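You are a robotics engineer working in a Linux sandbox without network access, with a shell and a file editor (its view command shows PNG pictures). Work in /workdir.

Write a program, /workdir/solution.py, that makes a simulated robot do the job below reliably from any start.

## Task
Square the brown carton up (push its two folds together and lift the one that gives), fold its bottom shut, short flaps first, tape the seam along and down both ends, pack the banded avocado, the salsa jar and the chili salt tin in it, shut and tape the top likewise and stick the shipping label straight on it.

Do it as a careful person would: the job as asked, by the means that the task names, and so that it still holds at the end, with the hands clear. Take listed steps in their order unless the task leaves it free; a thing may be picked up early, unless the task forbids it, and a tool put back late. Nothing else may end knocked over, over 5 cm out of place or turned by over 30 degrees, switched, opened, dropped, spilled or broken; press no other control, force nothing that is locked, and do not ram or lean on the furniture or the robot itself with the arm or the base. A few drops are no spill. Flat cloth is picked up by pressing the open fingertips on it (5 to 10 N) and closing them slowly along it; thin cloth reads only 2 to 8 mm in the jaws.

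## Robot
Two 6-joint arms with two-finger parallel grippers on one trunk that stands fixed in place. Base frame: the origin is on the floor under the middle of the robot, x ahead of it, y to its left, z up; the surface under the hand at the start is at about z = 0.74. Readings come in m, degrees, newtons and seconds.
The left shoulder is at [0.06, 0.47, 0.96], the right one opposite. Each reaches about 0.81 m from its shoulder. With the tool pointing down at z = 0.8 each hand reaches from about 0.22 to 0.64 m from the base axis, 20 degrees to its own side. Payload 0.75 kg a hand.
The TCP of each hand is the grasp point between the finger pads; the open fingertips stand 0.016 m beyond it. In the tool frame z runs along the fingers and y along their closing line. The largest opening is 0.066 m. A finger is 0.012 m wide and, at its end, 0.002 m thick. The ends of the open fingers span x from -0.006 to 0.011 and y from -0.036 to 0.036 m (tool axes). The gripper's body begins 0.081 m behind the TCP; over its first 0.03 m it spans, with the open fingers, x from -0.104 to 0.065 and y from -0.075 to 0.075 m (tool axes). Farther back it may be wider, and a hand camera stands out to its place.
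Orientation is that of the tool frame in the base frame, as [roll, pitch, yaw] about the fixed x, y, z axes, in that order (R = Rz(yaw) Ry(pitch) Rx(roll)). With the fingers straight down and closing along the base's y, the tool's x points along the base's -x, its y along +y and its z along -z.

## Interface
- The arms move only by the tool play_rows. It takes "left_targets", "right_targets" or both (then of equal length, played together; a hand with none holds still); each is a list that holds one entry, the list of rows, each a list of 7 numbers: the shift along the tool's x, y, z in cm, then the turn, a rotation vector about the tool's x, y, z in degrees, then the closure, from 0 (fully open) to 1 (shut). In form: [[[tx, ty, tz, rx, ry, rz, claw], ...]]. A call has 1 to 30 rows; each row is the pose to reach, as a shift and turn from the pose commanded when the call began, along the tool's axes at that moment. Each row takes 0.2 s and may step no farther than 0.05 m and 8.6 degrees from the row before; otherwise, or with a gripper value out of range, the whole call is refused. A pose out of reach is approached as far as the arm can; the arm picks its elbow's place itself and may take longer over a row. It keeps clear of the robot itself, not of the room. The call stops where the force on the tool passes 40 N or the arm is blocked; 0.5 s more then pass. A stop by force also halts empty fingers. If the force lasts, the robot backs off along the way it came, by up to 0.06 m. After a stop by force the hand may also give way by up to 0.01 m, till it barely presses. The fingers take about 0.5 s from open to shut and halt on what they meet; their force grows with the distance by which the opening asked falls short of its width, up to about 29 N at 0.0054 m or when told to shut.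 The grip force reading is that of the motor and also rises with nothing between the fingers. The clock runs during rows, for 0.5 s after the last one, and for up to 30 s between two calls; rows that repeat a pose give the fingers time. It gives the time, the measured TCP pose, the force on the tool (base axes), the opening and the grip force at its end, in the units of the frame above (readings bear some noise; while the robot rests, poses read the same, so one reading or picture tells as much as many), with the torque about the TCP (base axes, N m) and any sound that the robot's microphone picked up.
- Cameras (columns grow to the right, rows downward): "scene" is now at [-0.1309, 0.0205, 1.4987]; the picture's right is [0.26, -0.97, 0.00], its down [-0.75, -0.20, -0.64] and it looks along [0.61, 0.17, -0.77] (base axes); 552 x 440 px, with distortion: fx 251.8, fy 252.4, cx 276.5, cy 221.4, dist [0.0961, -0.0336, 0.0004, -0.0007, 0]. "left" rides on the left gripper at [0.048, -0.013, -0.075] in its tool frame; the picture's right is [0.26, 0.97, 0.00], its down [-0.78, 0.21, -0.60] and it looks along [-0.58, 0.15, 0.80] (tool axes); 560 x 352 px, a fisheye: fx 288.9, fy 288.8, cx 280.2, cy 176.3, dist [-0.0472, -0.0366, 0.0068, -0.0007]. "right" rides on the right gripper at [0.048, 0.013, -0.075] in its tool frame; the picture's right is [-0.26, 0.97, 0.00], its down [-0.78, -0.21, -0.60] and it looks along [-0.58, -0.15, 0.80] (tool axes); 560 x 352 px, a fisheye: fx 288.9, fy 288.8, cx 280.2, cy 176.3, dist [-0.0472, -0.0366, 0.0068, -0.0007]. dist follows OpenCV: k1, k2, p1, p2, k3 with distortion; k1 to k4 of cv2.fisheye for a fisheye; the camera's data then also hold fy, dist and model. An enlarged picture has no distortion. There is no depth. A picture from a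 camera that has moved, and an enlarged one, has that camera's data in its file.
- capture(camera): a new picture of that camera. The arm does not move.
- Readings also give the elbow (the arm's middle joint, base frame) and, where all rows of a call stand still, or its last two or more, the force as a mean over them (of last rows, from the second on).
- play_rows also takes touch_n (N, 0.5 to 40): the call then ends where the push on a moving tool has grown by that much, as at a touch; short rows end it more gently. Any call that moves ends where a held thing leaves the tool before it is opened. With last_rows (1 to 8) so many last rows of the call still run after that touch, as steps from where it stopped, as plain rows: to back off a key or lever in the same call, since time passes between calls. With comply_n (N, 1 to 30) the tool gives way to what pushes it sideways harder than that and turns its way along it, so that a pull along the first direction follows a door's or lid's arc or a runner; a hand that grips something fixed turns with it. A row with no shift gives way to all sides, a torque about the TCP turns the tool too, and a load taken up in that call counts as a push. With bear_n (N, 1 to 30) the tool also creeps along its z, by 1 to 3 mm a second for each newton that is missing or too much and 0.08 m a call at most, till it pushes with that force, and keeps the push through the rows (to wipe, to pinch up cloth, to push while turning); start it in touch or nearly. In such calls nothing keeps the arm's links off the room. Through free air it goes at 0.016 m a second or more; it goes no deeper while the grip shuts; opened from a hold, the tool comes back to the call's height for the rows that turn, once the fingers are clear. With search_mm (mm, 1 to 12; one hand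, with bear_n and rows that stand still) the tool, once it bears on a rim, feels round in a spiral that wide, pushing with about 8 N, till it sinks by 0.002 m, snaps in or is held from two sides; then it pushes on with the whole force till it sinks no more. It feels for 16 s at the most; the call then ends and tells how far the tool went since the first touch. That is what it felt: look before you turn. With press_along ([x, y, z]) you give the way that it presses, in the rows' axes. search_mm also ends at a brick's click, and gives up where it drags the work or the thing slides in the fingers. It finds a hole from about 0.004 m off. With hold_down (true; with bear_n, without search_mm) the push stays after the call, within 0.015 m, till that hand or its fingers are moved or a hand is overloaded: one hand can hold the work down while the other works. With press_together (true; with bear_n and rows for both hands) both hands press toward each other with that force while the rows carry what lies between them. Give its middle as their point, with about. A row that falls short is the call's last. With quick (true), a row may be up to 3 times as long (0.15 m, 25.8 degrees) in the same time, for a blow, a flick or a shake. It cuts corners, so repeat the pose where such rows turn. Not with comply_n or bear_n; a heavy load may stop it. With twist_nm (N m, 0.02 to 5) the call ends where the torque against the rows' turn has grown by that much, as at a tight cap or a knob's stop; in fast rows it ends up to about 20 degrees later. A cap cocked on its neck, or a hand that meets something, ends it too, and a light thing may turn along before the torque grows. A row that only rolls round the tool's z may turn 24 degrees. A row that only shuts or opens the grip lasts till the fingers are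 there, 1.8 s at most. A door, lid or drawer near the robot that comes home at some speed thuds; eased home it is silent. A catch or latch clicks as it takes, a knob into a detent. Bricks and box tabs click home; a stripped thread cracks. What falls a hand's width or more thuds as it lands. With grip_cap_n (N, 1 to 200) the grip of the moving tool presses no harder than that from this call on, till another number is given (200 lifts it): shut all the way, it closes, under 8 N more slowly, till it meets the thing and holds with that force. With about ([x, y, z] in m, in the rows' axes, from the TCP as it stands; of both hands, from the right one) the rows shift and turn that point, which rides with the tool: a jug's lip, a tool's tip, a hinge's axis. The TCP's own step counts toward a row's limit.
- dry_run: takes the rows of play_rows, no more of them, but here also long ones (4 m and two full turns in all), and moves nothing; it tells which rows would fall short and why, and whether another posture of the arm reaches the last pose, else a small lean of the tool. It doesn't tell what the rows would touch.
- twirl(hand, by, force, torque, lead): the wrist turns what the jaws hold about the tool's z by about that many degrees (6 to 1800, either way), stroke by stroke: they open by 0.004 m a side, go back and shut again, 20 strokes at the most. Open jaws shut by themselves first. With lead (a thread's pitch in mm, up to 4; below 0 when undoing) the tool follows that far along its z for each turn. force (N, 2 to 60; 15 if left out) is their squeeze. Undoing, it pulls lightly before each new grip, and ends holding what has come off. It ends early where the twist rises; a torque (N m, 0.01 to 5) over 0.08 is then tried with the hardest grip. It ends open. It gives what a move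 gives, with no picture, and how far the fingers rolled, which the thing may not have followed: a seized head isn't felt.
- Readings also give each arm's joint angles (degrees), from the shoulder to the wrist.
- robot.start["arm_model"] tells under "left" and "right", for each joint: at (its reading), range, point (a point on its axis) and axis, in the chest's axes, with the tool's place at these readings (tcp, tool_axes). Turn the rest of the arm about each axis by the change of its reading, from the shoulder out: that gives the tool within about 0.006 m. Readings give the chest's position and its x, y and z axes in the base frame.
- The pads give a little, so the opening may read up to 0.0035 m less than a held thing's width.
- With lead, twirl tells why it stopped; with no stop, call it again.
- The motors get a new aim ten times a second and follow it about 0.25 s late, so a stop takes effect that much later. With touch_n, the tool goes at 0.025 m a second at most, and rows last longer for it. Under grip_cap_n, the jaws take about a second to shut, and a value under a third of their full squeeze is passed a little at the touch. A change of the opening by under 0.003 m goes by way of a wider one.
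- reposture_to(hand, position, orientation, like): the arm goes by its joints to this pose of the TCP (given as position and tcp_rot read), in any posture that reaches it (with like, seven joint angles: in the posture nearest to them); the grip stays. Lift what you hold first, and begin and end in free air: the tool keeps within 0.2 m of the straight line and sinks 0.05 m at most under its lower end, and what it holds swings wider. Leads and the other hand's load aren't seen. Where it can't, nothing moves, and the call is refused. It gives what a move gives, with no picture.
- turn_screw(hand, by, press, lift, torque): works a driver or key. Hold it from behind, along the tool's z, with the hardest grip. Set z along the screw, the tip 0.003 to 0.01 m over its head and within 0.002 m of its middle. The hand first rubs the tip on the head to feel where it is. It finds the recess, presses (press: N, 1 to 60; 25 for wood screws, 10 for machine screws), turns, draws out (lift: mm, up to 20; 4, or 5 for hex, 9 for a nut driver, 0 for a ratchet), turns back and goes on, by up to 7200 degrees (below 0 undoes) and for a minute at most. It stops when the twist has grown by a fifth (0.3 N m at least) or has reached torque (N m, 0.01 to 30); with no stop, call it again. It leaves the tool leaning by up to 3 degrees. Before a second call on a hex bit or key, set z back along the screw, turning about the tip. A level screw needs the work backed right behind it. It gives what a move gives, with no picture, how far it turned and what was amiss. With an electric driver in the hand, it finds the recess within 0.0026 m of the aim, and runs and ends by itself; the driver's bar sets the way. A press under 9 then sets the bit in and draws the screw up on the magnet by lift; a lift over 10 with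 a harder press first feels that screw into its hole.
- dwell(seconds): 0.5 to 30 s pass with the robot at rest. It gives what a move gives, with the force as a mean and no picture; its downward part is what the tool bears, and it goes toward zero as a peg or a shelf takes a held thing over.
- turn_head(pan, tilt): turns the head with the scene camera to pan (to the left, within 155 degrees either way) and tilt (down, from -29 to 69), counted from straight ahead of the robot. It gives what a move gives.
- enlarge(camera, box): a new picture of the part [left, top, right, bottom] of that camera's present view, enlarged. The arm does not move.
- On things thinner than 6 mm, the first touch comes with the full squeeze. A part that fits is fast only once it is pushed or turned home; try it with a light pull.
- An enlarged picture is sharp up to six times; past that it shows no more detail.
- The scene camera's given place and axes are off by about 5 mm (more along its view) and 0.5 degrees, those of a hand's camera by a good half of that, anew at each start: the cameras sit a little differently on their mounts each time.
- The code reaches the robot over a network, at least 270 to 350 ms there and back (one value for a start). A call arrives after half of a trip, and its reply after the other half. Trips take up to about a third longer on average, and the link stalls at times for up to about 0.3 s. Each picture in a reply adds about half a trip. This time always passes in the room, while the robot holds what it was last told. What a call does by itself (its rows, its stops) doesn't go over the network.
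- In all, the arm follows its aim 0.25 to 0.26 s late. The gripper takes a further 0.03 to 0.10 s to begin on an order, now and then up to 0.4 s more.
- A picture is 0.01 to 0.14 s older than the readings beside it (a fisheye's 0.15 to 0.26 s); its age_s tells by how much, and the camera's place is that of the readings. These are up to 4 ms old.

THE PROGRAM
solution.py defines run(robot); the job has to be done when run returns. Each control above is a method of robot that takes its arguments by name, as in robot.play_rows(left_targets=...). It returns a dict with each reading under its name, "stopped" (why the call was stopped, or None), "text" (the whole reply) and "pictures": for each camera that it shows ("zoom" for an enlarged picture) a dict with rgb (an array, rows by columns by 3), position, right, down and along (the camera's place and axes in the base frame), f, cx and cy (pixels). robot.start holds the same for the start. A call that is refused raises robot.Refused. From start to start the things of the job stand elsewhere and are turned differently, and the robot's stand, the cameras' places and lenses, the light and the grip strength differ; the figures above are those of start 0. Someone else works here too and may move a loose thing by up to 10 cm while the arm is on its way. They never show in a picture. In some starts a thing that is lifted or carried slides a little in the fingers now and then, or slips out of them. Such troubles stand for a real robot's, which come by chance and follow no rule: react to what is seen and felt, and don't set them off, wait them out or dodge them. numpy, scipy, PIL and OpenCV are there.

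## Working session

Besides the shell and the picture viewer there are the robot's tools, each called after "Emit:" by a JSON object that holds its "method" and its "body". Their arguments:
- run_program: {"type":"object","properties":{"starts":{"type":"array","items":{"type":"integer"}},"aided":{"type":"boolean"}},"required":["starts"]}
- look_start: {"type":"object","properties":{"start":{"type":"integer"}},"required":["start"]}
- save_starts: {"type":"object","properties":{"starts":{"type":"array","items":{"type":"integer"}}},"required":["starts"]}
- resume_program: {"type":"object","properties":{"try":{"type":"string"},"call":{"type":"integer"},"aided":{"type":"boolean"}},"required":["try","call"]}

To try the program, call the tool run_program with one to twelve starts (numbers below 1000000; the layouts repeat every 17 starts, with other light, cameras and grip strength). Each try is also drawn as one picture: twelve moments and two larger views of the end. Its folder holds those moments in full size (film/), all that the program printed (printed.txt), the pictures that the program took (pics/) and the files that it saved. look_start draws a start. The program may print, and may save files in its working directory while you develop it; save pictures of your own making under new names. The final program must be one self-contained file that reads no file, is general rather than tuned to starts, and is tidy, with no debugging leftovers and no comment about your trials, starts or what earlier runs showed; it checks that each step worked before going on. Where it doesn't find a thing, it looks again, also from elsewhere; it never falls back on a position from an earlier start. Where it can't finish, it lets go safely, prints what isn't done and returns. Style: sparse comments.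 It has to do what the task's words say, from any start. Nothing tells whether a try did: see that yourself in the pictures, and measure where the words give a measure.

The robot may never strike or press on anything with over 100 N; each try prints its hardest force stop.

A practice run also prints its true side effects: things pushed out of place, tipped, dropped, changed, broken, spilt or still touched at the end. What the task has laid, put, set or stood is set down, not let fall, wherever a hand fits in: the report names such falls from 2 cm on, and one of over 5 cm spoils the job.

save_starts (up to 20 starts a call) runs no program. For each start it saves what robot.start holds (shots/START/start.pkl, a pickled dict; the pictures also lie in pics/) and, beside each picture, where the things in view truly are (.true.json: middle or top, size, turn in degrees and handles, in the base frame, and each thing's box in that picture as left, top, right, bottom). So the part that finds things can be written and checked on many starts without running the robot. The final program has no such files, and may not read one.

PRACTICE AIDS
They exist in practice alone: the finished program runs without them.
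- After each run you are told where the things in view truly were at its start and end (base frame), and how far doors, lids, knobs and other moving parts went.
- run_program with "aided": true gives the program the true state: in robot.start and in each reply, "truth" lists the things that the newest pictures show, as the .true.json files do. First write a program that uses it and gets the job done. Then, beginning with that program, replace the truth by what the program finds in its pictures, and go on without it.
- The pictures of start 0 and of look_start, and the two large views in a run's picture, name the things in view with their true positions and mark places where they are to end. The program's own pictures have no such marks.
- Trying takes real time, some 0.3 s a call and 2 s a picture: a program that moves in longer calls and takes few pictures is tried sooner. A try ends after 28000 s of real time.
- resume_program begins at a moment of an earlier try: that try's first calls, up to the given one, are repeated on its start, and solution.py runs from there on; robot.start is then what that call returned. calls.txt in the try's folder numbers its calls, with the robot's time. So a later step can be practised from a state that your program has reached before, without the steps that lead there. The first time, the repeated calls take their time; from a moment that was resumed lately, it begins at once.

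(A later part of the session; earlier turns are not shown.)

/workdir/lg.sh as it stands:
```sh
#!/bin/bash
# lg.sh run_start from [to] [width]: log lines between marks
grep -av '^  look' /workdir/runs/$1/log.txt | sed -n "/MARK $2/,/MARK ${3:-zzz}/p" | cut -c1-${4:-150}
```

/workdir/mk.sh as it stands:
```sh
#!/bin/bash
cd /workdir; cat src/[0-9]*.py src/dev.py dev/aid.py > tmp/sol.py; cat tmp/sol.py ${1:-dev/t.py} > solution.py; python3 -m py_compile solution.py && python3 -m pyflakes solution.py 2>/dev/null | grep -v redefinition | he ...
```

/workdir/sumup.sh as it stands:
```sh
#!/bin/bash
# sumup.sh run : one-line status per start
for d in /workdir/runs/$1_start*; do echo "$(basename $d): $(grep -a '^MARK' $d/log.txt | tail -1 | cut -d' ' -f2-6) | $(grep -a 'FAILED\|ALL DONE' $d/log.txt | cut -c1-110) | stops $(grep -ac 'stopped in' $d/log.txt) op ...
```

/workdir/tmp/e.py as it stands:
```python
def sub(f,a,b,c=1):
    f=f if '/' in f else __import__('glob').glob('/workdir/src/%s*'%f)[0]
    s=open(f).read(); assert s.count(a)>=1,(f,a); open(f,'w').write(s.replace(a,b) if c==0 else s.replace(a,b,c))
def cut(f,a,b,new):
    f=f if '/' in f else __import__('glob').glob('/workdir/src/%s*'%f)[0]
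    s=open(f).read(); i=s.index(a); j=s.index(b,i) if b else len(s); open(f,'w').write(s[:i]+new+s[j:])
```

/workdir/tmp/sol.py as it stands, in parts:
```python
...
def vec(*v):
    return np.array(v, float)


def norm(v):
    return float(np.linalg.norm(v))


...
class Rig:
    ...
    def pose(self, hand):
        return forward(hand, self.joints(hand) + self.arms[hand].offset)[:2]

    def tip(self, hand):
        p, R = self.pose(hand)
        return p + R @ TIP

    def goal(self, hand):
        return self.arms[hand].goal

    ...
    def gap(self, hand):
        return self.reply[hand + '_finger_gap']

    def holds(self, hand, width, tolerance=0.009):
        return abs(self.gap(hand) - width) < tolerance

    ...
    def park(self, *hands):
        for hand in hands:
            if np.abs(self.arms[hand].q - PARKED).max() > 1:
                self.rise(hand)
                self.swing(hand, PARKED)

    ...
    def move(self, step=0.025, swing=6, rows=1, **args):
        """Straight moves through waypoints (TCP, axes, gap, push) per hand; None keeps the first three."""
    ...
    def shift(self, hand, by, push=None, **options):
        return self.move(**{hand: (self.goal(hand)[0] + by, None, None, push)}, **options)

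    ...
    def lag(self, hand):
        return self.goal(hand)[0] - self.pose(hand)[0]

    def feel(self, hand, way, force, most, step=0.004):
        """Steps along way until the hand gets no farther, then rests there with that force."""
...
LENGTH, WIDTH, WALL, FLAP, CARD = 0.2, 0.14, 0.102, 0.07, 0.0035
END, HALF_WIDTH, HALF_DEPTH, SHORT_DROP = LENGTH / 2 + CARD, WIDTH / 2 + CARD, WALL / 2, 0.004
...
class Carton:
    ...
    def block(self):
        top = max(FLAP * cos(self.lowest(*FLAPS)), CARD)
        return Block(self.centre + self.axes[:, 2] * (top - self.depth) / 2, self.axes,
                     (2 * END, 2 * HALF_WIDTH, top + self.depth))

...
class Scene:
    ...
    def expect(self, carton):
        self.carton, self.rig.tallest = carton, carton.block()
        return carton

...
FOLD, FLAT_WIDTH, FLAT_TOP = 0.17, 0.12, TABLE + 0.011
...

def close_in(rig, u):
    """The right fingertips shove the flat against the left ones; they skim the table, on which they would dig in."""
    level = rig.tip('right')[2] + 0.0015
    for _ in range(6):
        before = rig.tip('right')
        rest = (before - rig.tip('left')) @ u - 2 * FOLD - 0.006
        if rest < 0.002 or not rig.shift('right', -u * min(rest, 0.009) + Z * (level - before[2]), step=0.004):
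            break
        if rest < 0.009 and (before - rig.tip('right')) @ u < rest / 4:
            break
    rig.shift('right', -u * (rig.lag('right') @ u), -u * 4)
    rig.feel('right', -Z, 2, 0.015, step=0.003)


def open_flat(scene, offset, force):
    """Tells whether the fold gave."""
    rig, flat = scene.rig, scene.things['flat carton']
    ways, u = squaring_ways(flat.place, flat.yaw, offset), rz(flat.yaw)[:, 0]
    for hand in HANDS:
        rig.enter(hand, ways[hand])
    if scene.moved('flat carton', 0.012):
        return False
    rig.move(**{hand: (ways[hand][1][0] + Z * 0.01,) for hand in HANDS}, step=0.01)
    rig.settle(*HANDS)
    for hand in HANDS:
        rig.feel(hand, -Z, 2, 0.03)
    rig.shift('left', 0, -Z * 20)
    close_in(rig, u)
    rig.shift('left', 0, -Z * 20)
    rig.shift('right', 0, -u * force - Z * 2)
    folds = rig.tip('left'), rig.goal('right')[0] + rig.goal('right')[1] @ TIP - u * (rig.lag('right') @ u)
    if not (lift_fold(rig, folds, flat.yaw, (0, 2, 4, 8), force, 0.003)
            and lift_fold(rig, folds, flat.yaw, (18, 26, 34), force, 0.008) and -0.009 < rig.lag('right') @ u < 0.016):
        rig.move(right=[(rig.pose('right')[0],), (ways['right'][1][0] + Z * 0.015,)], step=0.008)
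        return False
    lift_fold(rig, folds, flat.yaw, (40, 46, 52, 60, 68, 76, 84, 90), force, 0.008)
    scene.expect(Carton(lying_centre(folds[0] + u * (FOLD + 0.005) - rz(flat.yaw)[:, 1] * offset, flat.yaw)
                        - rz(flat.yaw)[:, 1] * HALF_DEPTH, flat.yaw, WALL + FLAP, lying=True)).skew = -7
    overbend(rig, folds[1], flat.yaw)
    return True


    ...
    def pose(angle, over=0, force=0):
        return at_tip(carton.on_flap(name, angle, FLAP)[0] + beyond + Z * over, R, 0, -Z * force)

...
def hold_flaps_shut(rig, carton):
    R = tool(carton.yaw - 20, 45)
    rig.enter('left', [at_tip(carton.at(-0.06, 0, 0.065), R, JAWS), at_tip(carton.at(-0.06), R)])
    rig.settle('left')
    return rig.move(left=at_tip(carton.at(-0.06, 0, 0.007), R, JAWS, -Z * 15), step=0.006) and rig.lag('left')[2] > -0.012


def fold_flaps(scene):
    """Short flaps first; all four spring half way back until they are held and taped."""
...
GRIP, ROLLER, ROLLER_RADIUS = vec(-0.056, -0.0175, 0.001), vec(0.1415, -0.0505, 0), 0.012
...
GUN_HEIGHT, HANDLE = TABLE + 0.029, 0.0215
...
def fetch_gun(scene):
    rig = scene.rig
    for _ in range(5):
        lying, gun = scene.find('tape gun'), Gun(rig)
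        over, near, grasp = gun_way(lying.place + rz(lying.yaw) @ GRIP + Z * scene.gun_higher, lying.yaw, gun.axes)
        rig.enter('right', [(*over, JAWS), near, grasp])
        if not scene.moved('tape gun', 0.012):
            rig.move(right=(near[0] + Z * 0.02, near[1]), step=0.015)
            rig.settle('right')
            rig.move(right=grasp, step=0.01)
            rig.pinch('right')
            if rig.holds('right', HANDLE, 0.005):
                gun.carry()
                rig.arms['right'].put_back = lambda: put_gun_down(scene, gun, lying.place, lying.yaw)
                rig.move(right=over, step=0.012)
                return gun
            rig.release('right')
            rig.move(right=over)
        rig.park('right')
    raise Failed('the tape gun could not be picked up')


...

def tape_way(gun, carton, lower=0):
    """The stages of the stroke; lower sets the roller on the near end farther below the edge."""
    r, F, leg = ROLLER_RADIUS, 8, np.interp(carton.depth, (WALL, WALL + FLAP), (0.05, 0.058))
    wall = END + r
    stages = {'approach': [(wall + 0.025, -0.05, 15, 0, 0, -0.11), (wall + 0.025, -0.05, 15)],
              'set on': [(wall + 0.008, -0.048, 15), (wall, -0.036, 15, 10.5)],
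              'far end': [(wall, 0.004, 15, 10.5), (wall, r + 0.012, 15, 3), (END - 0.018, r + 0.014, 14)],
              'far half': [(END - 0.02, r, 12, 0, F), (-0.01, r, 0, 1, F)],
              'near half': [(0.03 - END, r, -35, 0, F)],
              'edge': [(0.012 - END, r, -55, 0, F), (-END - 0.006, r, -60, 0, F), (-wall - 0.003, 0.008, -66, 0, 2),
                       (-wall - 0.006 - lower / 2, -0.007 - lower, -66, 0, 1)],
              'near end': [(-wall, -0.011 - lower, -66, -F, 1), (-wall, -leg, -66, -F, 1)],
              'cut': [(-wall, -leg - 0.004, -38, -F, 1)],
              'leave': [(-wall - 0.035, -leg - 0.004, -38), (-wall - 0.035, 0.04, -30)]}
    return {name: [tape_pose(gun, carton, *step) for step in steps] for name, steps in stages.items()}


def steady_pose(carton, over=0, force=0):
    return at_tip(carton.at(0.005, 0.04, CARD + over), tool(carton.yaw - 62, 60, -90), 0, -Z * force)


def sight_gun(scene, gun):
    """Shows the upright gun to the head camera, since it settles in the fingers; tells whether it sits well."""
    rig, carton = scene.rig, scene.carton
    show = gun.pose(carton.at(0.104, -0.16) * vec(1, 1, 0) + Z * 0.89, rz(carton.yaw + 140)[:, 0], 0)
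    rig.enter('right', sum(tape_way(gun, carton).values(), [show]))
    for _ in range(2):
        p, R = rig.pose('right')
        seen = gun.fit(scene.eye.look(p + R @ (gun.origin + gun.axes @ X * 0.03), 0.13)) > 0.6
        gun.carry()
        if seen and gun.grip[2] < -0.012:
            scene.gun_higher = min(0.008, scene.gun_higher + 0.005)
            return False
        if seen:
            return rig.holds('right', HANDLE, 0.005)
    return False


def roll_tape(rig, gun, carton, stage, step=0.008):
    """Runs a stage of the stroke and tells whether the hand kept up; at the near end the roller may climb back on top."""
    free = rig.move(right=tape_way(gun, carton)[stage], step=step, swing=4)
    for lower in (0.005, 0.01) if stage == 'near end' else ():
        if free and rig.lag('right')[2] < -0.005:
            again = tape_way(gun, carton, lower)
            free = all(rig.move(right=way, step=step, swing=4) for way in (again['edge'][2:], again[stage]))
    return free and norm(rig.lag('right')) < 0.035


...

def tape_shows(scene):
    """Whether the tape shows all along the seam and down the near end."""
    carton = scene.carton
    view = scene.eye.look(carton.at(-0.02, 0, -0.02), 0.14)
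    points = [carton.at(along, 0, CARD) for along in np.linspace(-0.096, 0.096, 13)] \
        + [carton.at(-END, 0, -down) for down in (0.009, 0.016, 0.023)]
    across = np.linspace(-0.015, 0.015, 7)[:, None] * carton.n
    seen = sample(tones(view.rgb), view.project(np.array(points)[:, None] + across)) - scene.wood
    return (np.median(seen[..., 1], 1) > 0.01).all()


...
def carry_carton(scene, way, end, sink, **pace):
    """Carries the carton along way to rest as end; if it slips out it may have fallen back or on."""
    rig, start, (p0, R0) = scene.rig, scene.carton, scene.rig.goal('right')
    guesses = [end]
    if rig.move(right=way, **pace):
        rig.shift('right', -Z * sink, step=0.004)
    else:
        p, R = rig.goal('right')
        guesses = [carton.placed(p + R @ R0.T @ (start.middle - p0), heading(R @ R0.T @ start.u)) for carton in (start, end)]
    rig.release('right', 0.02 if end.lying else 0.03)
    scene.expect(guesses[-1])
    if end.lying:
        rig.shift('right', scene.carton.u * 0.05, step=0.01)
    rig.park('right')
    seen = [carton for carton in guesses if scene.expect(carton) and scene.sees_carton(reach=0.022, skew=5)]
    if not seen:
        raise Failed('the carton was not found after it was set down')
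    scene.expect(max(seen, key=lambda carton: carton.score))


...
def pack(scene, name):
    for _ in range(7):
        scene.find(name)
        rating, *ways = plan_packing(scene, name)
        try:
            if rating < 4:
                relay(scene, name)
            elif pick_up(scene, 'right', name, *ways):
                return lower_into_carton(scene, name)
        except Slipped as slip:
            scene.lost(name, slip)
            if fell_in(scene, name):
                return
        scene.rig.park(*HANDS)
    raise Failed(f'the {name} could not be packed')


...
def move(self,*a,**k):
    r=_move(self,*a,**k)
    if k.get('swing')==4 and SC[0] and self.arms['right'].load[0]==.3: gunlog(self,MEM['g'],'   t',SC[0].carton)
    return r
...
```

```bash
cd /workdir && cat tmp/k2.py; python3 tmp/k2.py 082 083 2>&1 | cut -c1-200; ./lg.sh 083_start87 cal square_up 170 | head -50
```

```text
import re,glob,numpy as np
for d in sorted(glob.glob('runs/08[0-3]_start*')):
    L=open(d+'/log.txt',errors='ignore').read().split('\n'); out=[]
    for i,l in enumerate(L):
        if l.startswith('  lift34'):
            m=re.search(r'r\(.*?\)e\((.*?)\)F\((.*?)\).* y(-?\d+) t(\d+)(?: w=(\d+))?',l)
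            e=np.array(eval(m[1]));F=np.array(eval(m[2]));y=np.radians(int(m[3]));u=np.array([np.cos(y),np.sin(y),0])
            ml=re.search(r'l\(.*?\)e\((.*?)\)',l); el=np.array(eval(ml[1]))
            f=[re.search(r'r\(\d+,-?\d+,(\d+)\)',x)[1] for x in L[i-5:i] if x.startswith('  feel') and ' r(' in x]
            out.append('lag %.0f l %.0f F %.0f w%s z%s'%(-e@u,-el@u,F@u,m[5],'/'.join(f)))
    print(d[-2:],' | '.join(out))
34 lag -6 l 8 F 15 w3 z747/746
35 lag 7 l 3 F 11 w38 z747/746
37 lag 6 l 3 F 9 w38 z745/744
39 
43 lag 5 l 2 F 11 w38 z746/745
45 lag 1 l 15 F 13 w3 z743/748
46 lag 6 l 3 F 8 w38 z744/743
47 lag 5 l 5 F 15 w36 z743/743
48 lag -8 l 6 F 15 w2 z744/747 | lag -14 l 4 F 16 w2 z744/744 | lag 8 l 4 F 12 w39 z744/744
49 lag 5 l 2 F 11 w38 z745/745
50 lag -1 l 13 F 13 w2 z748/748
56 lag 7 l 5 F 10 w38 z746/745
57 lag 5 l 6 F 12 w36 z746/748
58 lag 11 l 7 F 8 w39 z745/745
60 lag 7 l 3 F 13 w38 z748/748
61 lag 6 l -0 F 8 w39 z743/745
62 lag 2 l 11 F 12 w17 z743/745
65 lag 9 l 6 F 11 w38 z747/747
67 lag 7 l 4 F 7 w39 z746/746
73 lag 5 l 4 F 14 w37 z745/745
76 lag 7 l 5 F 7 w38 z745/744
78 lag 2 l 6 F 12 w4 z745/745
79 lag 8 l 5 F 10 w37 z742/746
81 lag 7 l 4 F 14 w38 z742/742
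82 lag -10 l 8 F 18 w2 z746/745 | lag 12 l 6 F 12 w40 z746/745
84 lag -4 l 11 F 16 w2 z748/751 | lag 5 l 3 F 10 w38 z748/748
85 lag 8 l 5 F 10 w38 z748/748
86 lag 6 l 2 F 11 w38 z747/747
87 lag -7 l 7 F 16 w2 z747/751 | lag -8 l 6 F 17 w2 z747/751 | lag -9 l 6 F 18 w2 z747/751 | lag 10 l 5 F 14 w39 z747/747
88 lag 8 l 5 F 11 w39 z746/746
89 lag 6 l 4 F 18 w37 z742/742
90 lag 6 l 3 F 14 w38 z745/745
MARK cal call 56 t 56 21:01:52
  plan -1 (370,-190,750) -0.03
  pinch 21.7 r(437,-447,759)e(2,-0,-0)F(-6,-0,2) C(379,-45,742) y-72 t0 w=2
  release r(402,-640,758)e(3,-2,2)F(-0,-2,-3) C(379,-45,742) y-72 t0
  plan 15 (402,-113,750) 0
  feel True l(348,63,744)e(1,0,-0)F(4,-6,-5) C(379,-45,742) y-72 t0 w=2
  feel True r(458,-291,747)e(1,-2,1)F(9,2,-7) C(379,-45,742) y-72 t0 w=2
  feel True r(447,-262,751)e(-4,8,1)F(9,2,-5) C(375,-36,742) y-73 t0 w=2
  close_in l(347,65,744)e(-0,2,-0)F(-0,-0,26) r(447,-262,751)e(-4,8,1)F(9,2,-5) C(375,-36,742) y-73 t0 w=2
  lift8 l(345,71,744)e(-2,6,-0)F(-0,3,20) r(443,-251,770)e(-4,5,0)F(10,-11,-7) C(373,-29,747) y-72 t3 w=2
  lift34 l(345,72,744)e(-1,7,-0)F(-10,22,3) r(444,-241,831)e(4,-6,2)F(5,-15,-3) C(375,-26,765) y-72 t13 w=2
   #119 stopped in row 6 (right hand): the arm was blocked (hand on something outside); the commanded pose is now the measured one
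  lift90 l(351,66,754)e(0,0,0)F(3,-3,0) r(453,-242,858)e(0,0,0)F(2,1,3) C(384,-34,742) y-71 t0 w=2
  overbend l(291,470,1064)e(-3,0,2)F(1,-1,0) r(435,-213,944)e(1,1,4)F(2,1,-5) C(384,-34,742) y-71 t0 w=2
  open_flat True
  carton (329,-47,814) y-72.3 s7.1 (3,3,3,6) 0.34  | 
  carton (264,-50,814) y-72.6 s-10.8 (-1,-6,-1,-2) 0.29  | 
  carton (267,-35,814) y-73.1 s-22.1 (-2,-1,1,-2) 0.29  | 
  carton (352,-2,814) y-95.3 s-12.6 (-6,-3,-0,0) 0.27  | 
  carton (352,-5,814) y-101.6 s-16.9 (-1,0,3,1) 0.30  | 
  carton (310,76,814) y-127.2 s-13.6 (-2,3,0,2) 0.24  | 
  carton (295,80,814) y-136.4 s-16.0 (-4,-3,-0,-1) 0.28  | 
  plan 10 (410,-110,750) 0
  feel True r(407,-99,756)e(-1,2,0)F(5,7,-2) C(384,-34,742) y-71 t0 w=2
  drag l(291,471,1065)e(-4,1,2)F(-1,-0,-1) r(294,-469,1062)e(-0,1,-0)F(6,0,2) C(385,-43,742) y-71 t0
  plan 11 (410,-111,750) 0
  feel True l(353,64,745)e(1,1,0)F(6,-7,-4) C(385,-43,742) y-71 t0 w=2
  feel True r(467,-287,747)e(-1,-1,0)F(10,2,-4) C(385,-43,742) y-71 t0 w=2
  feel True r(455,-259,751)e(-7,7,0)F(6,2,-3) C(382,-34,742) y-72 t0 w=2
  close_in l(353,66,744)e(0,2,0)F(-2,2,27) r(455,-259,751)e(-7,7,0)F(6,2,-3) C(382,-34,742) y-72 t0 w=2
  lift8 l(351,73,744)e(-1,6,-0)F(-1,4,21) r(451,-249,770)e(-6,4,-0)F(13,-12,-6) C(381,-27,747) y-72 t3 w=2
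  lift34 l(352,73,744)e(-0,6,-0)F(-12,22,5) r(454,-239,829)e(4,-7,1)F(6,-16,-3) C(383,-24,765) y-71 t13 w=2
   #184 stopped in row 5 (right hand): the arm was blocked (hand on something outside); the commanded pose is now the measured one
  lift90 l(358,69,752)e(0,0,0)F(2,-2,0) r(459,-242,848)e(0,0,0)F(-1,-1,2) C(389,-29,766) y-71 t13 w=2
  overbend l(291,470,1065)e(-3,0,2)F(2,0,1) r(445,-214,943)e(1,-3,2)F(2,0,-5) C(390,-31,742) y-72 t0 w=2
  open_flat True
  carton (336,-44,814) y-72.3 s6.9 (-0,4,3,4) 0.34  | 
  carton (265,-57,814) y-58.5 s-2.3 (3,3,4,-2) 0.29  | 
  carton (267,-59,814) y-58.9 s1.0 (3,3,5,3) 0.22  | 
  carton (355,-1,814) y-98.4 s-13.7 (3,4,2,-2) 0.28  | 
  carton (358,-3,814) y-100.7 s-14.3 (1,3,3,3) 0.33  | 
  carton (308,77,814) y-128.8 s-14.5 (-4,1,0,3) 0.25  | 
  carton (295,80,814) y-136.9 s-16.2 (-4,-3,0,-4) 0.29  | 
  plan 10 (410,-110,750) 0
  feel True r(416,-97,756)e(2,2,0)F(7,8,-2) C(391,-30,742) y-72 t0 w=2
  drag l(291,470,1065)e(-3,1,3)F(-0,1,-0) r(295,-470,1064)e(1,-0,2)F(6,0,4) C(385,-41,742) y-72 t0
  plan 10 (408,-109,750) 0
  feel True l(354,68,745)e(1,1,0)F(4,-7,-4) C(385,-41,742) y-72 t0 w=2
  feel True r(464,-284,747)e(1,0,0)F(10,2,-5) C(385,-41,742) y-72 t0 w=2
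  feel True r(453,-257,751)e(-4,8,1)F(8,2,-4) C(381,-31,742) y-73 t0 w=2
```

```bash
cd /workdir && cat tmp/hh.py; python3 tmp/hh.py 083_start87 103 117 right | cut -c1-200; grep -an "MARK cal" runs/083_start84/log.txt; grep -n "" runs/083_start84/calls.txt | sed -n '60,100p' | awk '{printf "%s ", $4}'
```

```text
exec(open('/workdir/tmp/data.py').read())
d,a,b=sys.argv[1],int(sys.argv[2]),int(sys.argv[3]); hands=sys.argv[4:] or ['right']
for name,args,r,A,n in hist(d):
    if a<=n<=b:
        for h in hands:
            rig=Rig.__new__(Rig); rig.reply=r; rig.arms={h:Arm(h)}; rig.arms[h].offset=A[h][5]; g=A[h][6]
            print(n,name[:6],len(args.get(h+'_targets',[[]])[0]),'tip',mm(rig.tip(h)),'goal',mm(g[0]+g[1]@TIP),'q',fm(rig.joints(h)+A[h][5]),'want',fm(A[h][0]),'F',fm(rig.force(h)),'g%.0f'%(1000*rig.gap(h)),r['stopped'] or '')
103 play_r 2 tip (461,-289,747) goal (457,-289,741) q (8,41,97,43,56,-38) want (8,42,97,43,56,-38) F (-7,-2,8) g11 
104 play_r 2 tip (461,-290,746) goal (457,-289,737) q (8,41,97,43,56,-38) want (8,42,97,43,56,-39) F (-11,-4,16) g10 
105 play_r 1 tip (458,-291,747) goal (457,-289,746) q (8,41,97,43,56,-38) want (8,41,97,43,57,-38) F (9,2,-7) g11 
106 play_r 0 tip (456,-291,747) goal (457,-289,746) q (8,41,97,42,57,-38) want (8,41,97,43,57,-38) F (6,1,-5) g11 
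107 play_r 3 tip (454,-281,748) goal (454,-280,748) q (9,41,98,43,56,-37) want (9,41,97,43,56,-37) F (10,1,-7) g11 
108 play_r 3 tip (451,-274,749) goal (452,-272,749) q (10,40,98,44,55,-36) want (11,40,98,44,55,-37) F (8,0,-5) g11 
109 play_r 3 tip (451,-270,748) goal (449,-264,749) q (11,40,98,44,55,-36) want (12,40,98,44,55,-36) F (9,-0,-6) g11 
110 play_r 2 tip (451,-270,749) goal (448,-260,749) q (11,40,98,44,55,-35) want (12,40,98,44,55,-36) F (8,-2,-6) g11 
111 play_r 1 tip (449,-261,752) goal (451,-270,749) q (12,40,98,44,56,-37) want (11,40,98,44,55,-36) F (-7,-2,3) g11 
112 play_r 1 tip (450,-260,751) goal (451,-270,746) q (12,40,97,44,55,-37) want (11,41,98,44,55,-37) F (-4,-2,5) g11 
113 play_r 1 tip (451,-260,750) goal (451,-270,743) q (12,41,97,44,55,-37) want (11,41,98,44,55,-37) F (-7,-3,8) g12 
114 play_r 1 tip (447,-262,751) goal (451,-270,750) q (12,40,98,44,56,-36) want (11,40,98,44,55,-36) F (9,2,-5) g11 
115 play_r 0 tip (445,-263,751) goal (451,-270,750) q (12,40,98,44,56,-36) want (11,40,98,44,55,-36) F (8,2,-5) g11 
116 play_r 3 tip (443,-259,752) goal (451,-270,750) q (12,40,99,45,56,-36) want (11,40,98,44,55,-36) F (10,-9,-0) g12 
117 play_r 13 tip (443,-251,770) goal (447,-257,770) q (13,37,99,44,56,-33) want (13,37,99,43,56,-33) F (10,-11,-7) g13 
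9:MARK cal call 56 t 56 21:01:53
play_rows play_rows play_rows play_rows play_rows play_rows play_rows play_rows play_rows play_rows play_rows play_rows play_rows enlarge enlarge play_rows play_rows play_rows play_rows enlarge enlarge play_rows play_rows play_rows play_rows play_rows play_rows play_rows play_rows play_rows play_rows play_rows play_rows play_rows play_rows play_rows play_rows play_rows play_rows play_rows play_rows 
```

```bash
cd /workdir && cat > tmp/ed.py <<'E'
exec(open('tmp/e.py').read())
cut('55','def close_in','def open_flat','''def close_in(rig, u, skim):
    """The right fingertips skim the table, on which they would dig in, and shove the flat against the left ones.

    Tells whether they still stand on the table then, and have not climbed the fold.
    """
    floor = rig.tip('right')[2]
    for _ in range(6):
        before = rig.tip('right')
        rest = (before - rig.tip('left')) @ u - 2 * FOLD - 0.006
        if rest < 0.002 or not rig.shift('right', -u * min(rest, 0.009) + Z * (floor + skim - before[2]), step=0.004):
            break
        if rest < 0.009 and (before - rig.tip('right')) @ u < rest / 4:
            break
    rig.shift('right', -u * (rig.lag('right') @ u), -u * 4)
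    rig.feel('right', -Z, 2, 0.015, step=0.003)
    return rig.tip('right')[2] < floor + 0.0027


''')
sub('55','''    close_in(rig, u)
    rig.shift('left', 0, -Z * 20)
''','''    if not close_in(rig, u, 0.0015):
        rig.shift('right', u * (0.018 - rig.lag('right') @ u) + Z * 0.003, step=0.006)
        rig.feel('right', -Z, 2, 0.02)
        close_in(rig, u, 0.0003)
    rig.shift('left', 0, -Z * 20)
''')
sub('70',"    if rig.move(right=way, **pace):","    if rig.gap('right') > 0.001 and rig.move(right=way, **pace):")
sub('65','''        if seen and gun.grip[2] < -0.012:
            scene.gun_higher = min(0.008, scene.gun_higher + 0.005)
            return False
        if seen:
            return rig.holds('right', HANDLE, 0.005)
''','''        if seen and not -0.012 < gun.grip[2] < 0.011:
            scene.gun_higher = np.clip(scene.gun_higher - 0.004 * np.sign(gun.grip[2]), -0.004, 0.008)
            return False
        if seen:
            return rig.holds('right', HANDLE, 0.005) and abs(gun.grip[0] - GRIP[0]) < 0.017
''')
cut('65','def tape_way','    stages = ','''def tape_way(gun, carton, higher=0, lower=0):
    """The stages of the stroke; higher lifts its near half, lower sets the roller on the near end farther down."""
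    r, F, leg = ROLLER_RADIUS, 8, np.interp(carton.depth, (WALL, WALL + FLAP), (0.05, 0.058))
    wall, top = END + r, r + higher
''')
sub('65',"[(0.03 - END, r, -35, 0, F)]","[(0.03 - END, top, -35, 0, F)]")
sub('65',"[(0.012 - END, r, -55, 0, F), (-END - 0.006, r, -60, 0, F),","[(0.012 - END, top, -55, 0, F), (-END - 0.006, top, -60, 0, F),")
cut('65','def roll_tape','def tape_shows','''def roll_tape(rig, gun, carton, stage, higher):
    """Runs a stage of the stroke and tells whether the hand kept up; at the near end the roller may climb back on top."""
    step = 0.02 if stage in ('approach', 'leave') else 0.008
    free = rig.move(right=tape_way(gun, carton, higher)[stage], step=step, swing=4)
    for lower in (0.005, 0.01) if stage == 'near end' else ():
        if free and rig.lag('right')[2] < -0.005:
            again = tape_way(gun, carton, higher, lower)
            free = all(rig.move(right=way, step=step, swing=4) for way in (again['edge'][2:], again[stage]))
    return free and norm(rig.lag('right')) < 0.035


def run_tape(rig, gun, carton):
    """Up the far end, along the seam and down the near end; tells whether tape was heard to run all the way."""
    silent, higher = {'far end', 'far half', 'near end'}, 0
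    for stage in tape_way(gun, carton) if hold_flaps_shut(rig, carton) else ():
        if stage == 'near half':
            higher, p = np.clip(0.001 - rig.lag('right')[2], 0, 0.006), rig.goal('left')[0]
            rig.move(left=[(p + Z * 0.03,), (p + Z * 0.04 + carton.n * 0.2,)])
        if stage == 'edge':
            p, R, *_ = steady_pose(carton, 0.025)
            rig.move(left=[(p - R[:, 2] * vec(0.12, 0.12, 0) + Z * 0.02, R, 0), (p, R)])
            rig.move(left=steady_pose(carton, 0, 20), step=0.006)
        rig.sounds = []
        if not roll_tape(rig, gun, carton, stage, higher):
            rig.move(right=(rig.pose('right')[0] + Z * 0.04,), step=0.01)
            break
        if 'rip' in rig.sounds:
            silent.discard(stage)
    rig.shift('left', Z * 0.05)
    rig.park('left')
    return not silent


''')
sub('65','''    for _ in range(5):
        fold_flaps(scene)''','''    for _ in range(7):
        fold_flaps(scene)''')
E
python3 tmp/ed.py && ./mk.sh && cat tmp/e.py && cat src/40_sight.py
```

```text
def sub(f,a,b,c=1):
    f=f if '/' in f else __import__('glob').glob('/workdir/src/%s*'%f)[0]
    s=open(f).read(); assert s.count(a)>=1,(f,a); open(f,'w').write(s.replace(a,b) if c==0 else s.replace(a,b,c))
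def cut(f,a,b,new):
    f=f if '/' in f else __import__('glob').glob('/workdir/src/%s*'%f)[0]
    s=open(f).read(); i=s.index(a); j=s.index(b,i) if b else len(s); open(f,'w').write(s[:i]+new+s[j:])


# ---------------------------------------------------------------- finding things by their colours

# Bounds of brightness, red over green and green over blue, as logarithms relative to the table's wood.
TONES = {'card': ((-0.1, 0.44), (-0.135, -0.05), (-0.26, -0.04)),
         'tray': ((-0.2, 0.9), (-0.25, -0.11), (-0.32, 0)),
         'yellow': ((-0.9, 0.8), (-0.2, 0.3), (0.42, 4)),
         'gold': ((-0.9, 0.7), (-0.26, -0.02), (-0.05, 0.5)),
         'salsa': ((-3, -0.2), (0.2, 1.5), (-0.4, 0.6)),
         'peel': ((-3, -0.2), (-0.8, -0.23), (-0.36, 0.7)),
         'red': ((-2, 0.4), (0.45, 3), (-0.7, -0.05)),
         'tape': ((-1.6, 0.3), (0.05, 0.35), (0.2, 1.1)),
         'white': ((0.35, 2), (-0.42, -0.19), (-0.62, -0.28)),
         'slate': ((-3, 0), (-0.8, -0.24), (-1, -0.4)),
         'shade': ((-3, -0.05), (-0.3, 0.2), (-0.4, 0.3))}


def tones(rgb):
    level = np.log(cv2.GaussianBlur(rgb, (0, 0), 0.8) + 8)
    return np.stack([level.mean(-1), level[..., 0] - level[..., 1], level[..., 1] - level[..., 2]], -1)


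def wood_tone(view):
    """The table is the most strongly coloured of the large surfaces in front of the robot."""
    seen = sample(tones(view.rgb), view.project(lattice((300, 620), (-620, 320), (740, 740))))
    colour = seen[:, 1] + seen[:, 2]
    low, high = np.percentile(colour, (60, 88))
    return np.median(seen[(colour > low) & (colour < high)], 0)


def likeness(view, wood, name):
    low, high = np.array(TONES[name]).T + wood
    tone = tones(view.rgb)
    return np.clip(np.minimum(tone - low, high - tone) / vec(0.2, 0.04, 0.08) + 0.5, 0, 1).min(-1).astype(np.float32)


def cuboid(*spans):
    return np.stack(np.meshgrid(*spans), -1).reshape(-1, 3) / 1000


def drum(radius, heights, x=0, y=0, arc=range(0, 360, 15)):
    return np.array([(x + radius * cos(a), y + radius * sin(a), z) for a in arc for z in heights]) / 1000


class Thing:
    """Something that lies on the table, made of convex parts (corners, tone, weight) about its place."""

    def __init__(self, name, height, parts, period=360):
        self.name, self.height, self.parts, self.period = name, height, parts, period
        self.radius = max(np.linalg.norm(corners, axis=1).max() for corners, _, weight in parts if weight)
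        self.place, self.yaw, self.score = None, 0, 0

    def blocks(self):
        blocks = []
        for corners, _, _ in self.parts:
            low, high = np.r_[corners.min(0)[:2], TABLE - self.place[2]], corners.max(0)
            size = high - low + 0.004
            blocks.append(Block(self.place + rz(self.yaw) @ (low + high) / 2, rz(self.yaw), size,
                                size[:2].min() / 2 if len(corners) > 8 else 0.004))
        return blocks

    def match(self, view, wood, near, reach, yaws, pitch):
        """Tries every place within reach of near and every yaw; the parts must show and stand out from round them."""
        near, rim = vec(near[0], near[1], self.height), max(2, int(0.008 / pitch))
        half = int(1.2 * self.radius / pitch) + rim + 2
        ticks = np.arange(-half - int(reach / pitch), half + int(reach / pitch) + 1) * pitch
        pixels = view.project(near + np.stack(np.meshgrid(ticks, ticks, 0.0), -1)[:, :, 0])
        parts = [part for part in self.parts if part[2]]
        plans = {tone: sample(likeness(view, wood, tone), pixels, cv2.BORDER_CONSTANT) for _, tone, _ in parts}
        self.score = -1
        for yaw in yaws:
            total = 0
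            for corners, tone, weight in parts:
                outline = (view.lift(view.project(near + corners @ rz(yaw).T), self.height) - near)[:, :2] / pitch + half
                inside = np.zeros((2 * half + 1,) * 2, np.uint8)
                cv2.fillConvexPoly(inside, cv2.convexHull(np.int32(outline * 16)), 255, cv2.LINE_AA, 4)
                ring = cv2.dilate(inside, cv2.getStructuringElement(cv2.MORPH_ELLIPSE, (2 * rim + 1,) * 2)) - inside
                kernel = np.float32(inside / inside.sum() - 0.7 * ring / ring.sum())
                total = total + weight * cv2.matchTemplate(plans[tone], kernel, cv2.TM_CCORR)
            _, score, _, (i, j) = cv2.minMaxLoc(total)
            if score > self.score:
                self.score, self.yaw, self.place = score, wrap(yaw), near + vec(ticks[i + half], ticks[j + half], 0)

    def search(self, view, wood, near, reach):
        self.match(view, wood, near, reach, np.arange(0, self.period, min(15, 1 / self.radius)), self.radius / 30 + 0.001)

    def refine(self, view, wood):
        for reach, steps in ((0.012, np.arange(-12, 13, 3)), (0.004, np.arange(-2, 2.1, 0.5))):
            self.match(view, wood, self.place, reach, self.yaw + (steps if self.period > 1 else vec(0)),
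                       min(0.001, self.radius / 80))


def egg():
    """The avocado, with its widest section at x = 0."""
    rings = [((47 if a < 90 else 36) * cos(a), 27 * sin(a)) for a in range(0, 181, 15)]
    return np.array([(x, r * cos(a), r * sin(a)) for x, r in rings for a in range(0, 360, 20)]) / 1000


GOODS = ('tin', 'avocado', 'jar')
TRAY_FLOOR, LABEL_HEIGHT = TABLE + 0.005, TABLE + 0.075


def known_things():
    return {thing.name: thing for thing in (
        Thing('flat carton', TABLE + 0.01, [(cuboid((-170, 170), (-120, 120), (0,)), 'card', 0.85)]
              + [(cuboid((-33, -26), (52 * s, 118 * s), (0,)), 'shade', 0.075) for s in (-1, 1)]),
        Thing('tray', TABLE + 0.013, [(cuboid((-100, 100), (-80, 80), (-8, 0)), 'tray', 1)], 180),
        Thing('avocado', TRAY_FLOOR + 0.027, [(egg(), 'peel', 1.2), (cuboid((-6, 6), (-14, 14), (25,)), 'peel', -0.15)]),
        Thing('jar', TRAY_FLOOR + 0.066, [(drum(21.5, (0,)), 'gold', 0.8), (drum(22, (-32,)), 'yellow', -0.5),
                                          (drum(24, (-19, -24), arc=range(150, 221, 10)), 'salsa', 0.4),
                                          (drum(25, (-14,)), 'salsa', 0)], 1),
        Thing('tin', TRAY_FLOOR + 0.032, [(drum(24, (-32, 0)), 'yellow', 1)], 1),
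        Thing('label', LABEL_HEIGHT, [(cuboid((-57, 57), (-38, 38), (0,)), 'white', 0.7),
                                      (cuboid((-31, 82), (-60, 60), (-70, 0)), 'slate', 0.3)]),
        Thing('tape gun', TABLE + 0.029, [(cuboid((-153, -33), (-28.5, -6.5), (-18, 18)), 'red', 0.45),
                                          (drum(36, (25,), 33.5, 7.5), 'red', 0.35),
                                          (drum(55, (-24, 24), 33.5, 7.5), 'tape', 0.2),
                                          (cuboid((85, 153), (-62, -25), (-29, 29)), 'slate', 0)]))}
```

```bash
cd /workdir && ./lg.sh 082_start61 fold_bottom zzz 150 | tail -24; grep -a -B6 -A10 "#231 \|#529 " runs/081_start49/log.txt | cut -c1-150; ./sumup.sh 081
```

```text
   t goal (140,-0,-50) est (142,1,-44) true (144,-10,-44) dR (-2,-2,1) grip (-57,-17,-2) F (-18,-1,-10) g21.7 C(360,-235,861) y-33 t90 lb=90 w=89 kb=9
   #371 heard: rip
   t goal (116,-0,-36) est (96,5,-34) true (116,-2,-42) dR (0,-1,6) grip (-58,-16,-2) F (27,-1,1) g22.9 C(360,-235,861) y-33 t90 lb=90 w=89 kb=90 fb=9
   #372 heard: rip
   t goal (86,-0,26) est (88,-3,27) true (90,-3,24) dR (5,-0,1) grip (-60,-17,-0) F (22,3,5) g21.7 C(360,-235,861) y-33 t90 lb=90 w=89 kb=90 fb=90 kt=
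   #373 heard: rip, rip, rip
   t goal (-10,0,12) est (-8,-3,11) true (-8,-11,10) dR (-3,-1,0) grip (-59,-17,-0) F (9,4,8) g21.7 C(360,-235,861) y-33 t90 lb=90 w=89 kb=90 fb=90 kt
   #375 heard: rip, rip
   t goal (-74,-0,12) est (-75,-5,4) true (-66,-7,9) dR (-0,-1,2) grip (-57,-20,4) F (-1,-9,-6) g21.7 C(363,-231,861) y-33 t90 w=89 kb=90 lb=90 fb=90
   #378 heard: rip
   t goal (-119,0,-5) est (-116,-1,-6) true (-115,-1,-1) dR (0,-1,1) grip (-57,-21,5) F (-2,1,0) g21.7 C(361,-233,861) y-33 t90 kb=90 w=89 lb=90 fb=90
   #379 heard: rip
   t goal (-116,0,-58) est (-117,11,-23) true (-108,1,3) dR (-0,-4,7) grip (-55,-20,6) F (-13,10,13) g23.2 C(363,-233,861) y-32 t90 kb=90 w=89 lb=90 f
   t goal (-116,0,-62) est (-121,28,-10) true (-108,1,4) dR (-2,-8,5) grip (-53,-20,5) F (-14,16,24) g22.3 C(363,-233,861) y-32 t90 kb=90 w=89 lb=90 f
  run_tape True
   #386 heard: snap
   #389 heard: thud stopped in row 5 (right hand): the held thing left the tool; the commanded pose is now the measured one
  release r(396,-624,985)e(1,0,2)F(-0,1,-4) C(364,-232,861) y-32 t90 fb=90
   SLIP tape gun ('(482,-681,786)', 'y17 t90')
  carton (408,-168,912) y-31.7 s-2.2 (90,90,90,90) 0.55 err(4,3) y+0.7 |  fb=90 rb=90 lb=90 w=89 kb=90
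  carton (408,-168,912) y-31.7 s-2.2 (90,90,90,90) 0.55 err(4,3) y+0.7 |  fb=90 rb=90 lb=90 w=89 kb=90
  tape_shows False
FAILED tape_bottom Failed('the tape gun was not found') 
 l(290,472,1063)e(-0,-0,-0)F(0,-1,1) r(295,-471,1066)e(1,-1,4)F(1,-1,-6) C(364,-232,861) y-32 t90 fb=90 rb=90 lb=90 w=89 kb=90
  carton (405,-168,912) y-34.0 s-2.3 (86,49,86,49) 0.58 err(0,1) y+1.1 |  fb=50 rb=87 w=89 lb=87 kb=48 ft=2
  carton (403,-167,912) y-34.3 s-3.2 (86,48,86,-11) 0.52 err(-1,1) y+0.7 |  fb=50 rb=87 w=89 lb=87 kb=48 ft=2
MARK fold_bottom call 219 t 483 19:14:39
  look tape gun (439,-641,769) y2 0.74 err(4,6) y-2
  look tape gun (439,-641,769) y1 0.70 err(4,6) y-2
  pinch 22.1 r(398,-661,755)e(2,-1,-0)F(-3,2,4) C(362,-227,861) y-35 t90 ft=2
   #231 stopped in row 9 (right hand): the held thing left the tool; the commanded pose is now the measured one
  release r(401,-660,839)e(2,-1,1)F(-2,2,-3) C(362,-227,861) y-35 t90 ft=2
  look tape gun (435,-644,769) y-1 0.75 err(4,5) y-1
  look tape gun (435,-644,769) y-1 0.70 err(4,5) y-1
  pinch 22.1 r(396,-663,757)e(4,-2,2)F(-3,3,4) C(362,-227,861) y-35 t90 ft=2
  gunfit 0.88 b55 (-52,-17,-8) goal (404,-355,894) est (404,-356,893) true (400,-356,895) dR (-1,-2,-1) grip (-51,-19,-5) F (2,1,-1) g21.6 C(362,-227,
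  sight_gun True
  hold_flaps_shut l(353,-134,917)e(-2,-1,-2)F(-1,-2,20) r(418,-388,1070)e(0,1,-2)F(-0,1,-2) C(364,-225,861) y-35 t90 lb=90 w=90 fb=90 kb=90 kt=2
   t goal (141,-0,-50) est (144,1,-51) true (141,-0,-54) dR (3,-1,-1) grip (-56,-19,-6) F (-15,-2,-9) g21.6 C(364,-225,861) y-35 t90 lb=90 w=90 fb=90 
   t goal (116,0,-36) est (101,2,-43) true (114,-1,-54) dR (0,-1,5) grip (-57,-17,-7) F (20,-1,-4) g23.1 C(364,-225,861) y-35 t90 lb=90 w=90 fb=90 kb=
   #262 heard: rip, rip
--
   t goal (-116,-0,-50) est (-105,-3,-52) true (-115,-7,-66) dR (1,-3,-5) grip (-58,-17,-5) F (-4,3,-0) g22.3 C(425,-111,792) y-39 t90 ft=90 lt=90 kt=
   #522 heard: rip
   t goal (-116,-0,-54) est (-102,-0,-53) true (-122,-1,-64) dR (1,-2,-7) grip (-58,-18,-5) F (-4,13,-4) g22.9 C(425,-111,792) y-39 t90 ft=90 lt=90 kt
   #523 heard: snap
   t goal (-150,-0,40) est (-152,0,37) true (-174,-3,30) dR (-0,-2,-7) grip (-58,-18,-4) F (0,2,-8) g22.9 C(425,-111,792) y-39 t90 ft=90 lt=90 kt=90 f
  run_tape True
   #529 heard: thud stopped in row 15 (right hand): the held thing left the tool; the commanded pose is now the measured one
  release r(391,-546,749)e(2,-1,0)F(-1,-0,-8) C(425,-111,792) y-39 t90 w=90 kb=90 kt=90 fb=90 ft=90 lb=90 lt=90
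  carton (379,-165,843) y-38.5 s-2.1 (86,58,86,27) 0.38  |  kt=90 rt=90 w=90 ft=90 lt=90 kb=90
  carton (381,-166,843) y-38.9 s-2.6 (90,90,90,90) 0.46  |  kt=90 rt=90 w=90 ft=90 lt=90 kb=90
  tape_shows True
MARK tape_top call 541 t 1283 19:32:32
  carton (380,-166,843) y-38.8 s-2.9 (90,90,90,90) 0.47  |  kt=90 rt=90 w=90 ft=90 lt=90 kb=90
  look label (499,11,815) y5 0.70 err(2,1) y+0
  pinch 0.0 l(458,10,826)e(2,3,6)F(-1,-2,0) C(425,-111,792) y-39 t90 ft=90 lt=90 fb=90 w=90 lb=90 rt=90 kt=90 kb=90
  seat 0.98 sw0->-0.1 (1,0,1) yaw -74.8 ('(411,-68,933)', -82.0, 41) gap 0.0
  feel True r(393,-148,848)e(-1,-0,0)F(6,3,-1) C(425,-111,792) y-39 t90 ft=90 lt=90 kt=90 w=89 lb=90 fb=90 kb=90
081_start43: stick_label call 524 t 1270 | ALL DONE | stops 0 open T short 4 long 4 slide 1 tape TT shows TT
081_start45: stick_label call 659 t 1550 | ALL DONE | stops 1 open T short 4 long 4 slide 0 tape TTT shows FTT
081_start46: stick_label call 607 t 1435 | ALL DONE | stops 0 open T short 4 long 4 slide 1 tape TT shows TT
081_start47: stick_label call 608 t 1426 | ALL DONE | stops 0 open T short 4 long 4 slide 1 tape TT shows TT
081_start48: fold_top call 700 t 1552 | FAILED tape_top Failed('the tape did not take')  | stops 1 open TFT short 4 long 4 slide 0 tape TFFF shows T
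081_start49: stick_label call 589 t 1389 | ALL DONE | stops 2 open T short 4 long 4 slide 1 tape TT shows TT
081_start50: fold_top call 496 t 1148 | FAILED tape_top Failed('the tape did not take')  | stops 2 open T short 4 long 4 slide 1 tape TFTF shows TF
081_start56: stick_label call 658 t 1543 | ALL DONE | stops 1 open T short 4 long 4 slide 1 tape TT shows TT
```

```bash
cd /workdir && cat > tmp/ed.py <<'E'
exec(open('tmp/e.py').read())
sub('70',"    scene.expect(guesses[-1])\n","    scene.expect(max(guesses, key=lambda carton: carton.block().top))\n")
E
python3 tmp/ed.py && ./mk.sh && cat dryall.sh && time ./dryall.sh 3 10 | grep -v "other 8\|other 1[012]\|leaflet" | tail -20
```

```text
#!/bin/bash
cd /workdir; ./mk.sh; L=${@:-$(seq 0 16)}; echo $L | tr ' ' '\n' | xargs -P2 -n1 sh -c 'python3 dry.py $0 > tmp/dry_$0.txt 2>&1'; for i in $L; do cat tmp/dry_$i.txt; done | cut -c1-220 | sed 's/commands<//'
3 | calls | 377 | 25s |   plan 10 (390,-70,750) -0.03 |   plan 10 (390,-70,750) -0.03
10 | calls | 352 | 24s |   plan 10 (350,-270,750) -0.03 |   plan 10 (350,-270,750) -0.03
     fold_top left other 9 press_short_flaps<fold_first_long_flap<fold_flaps<fold_top
real	0m26.431s
user	0m46.778s
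sys	0m0.463s
```

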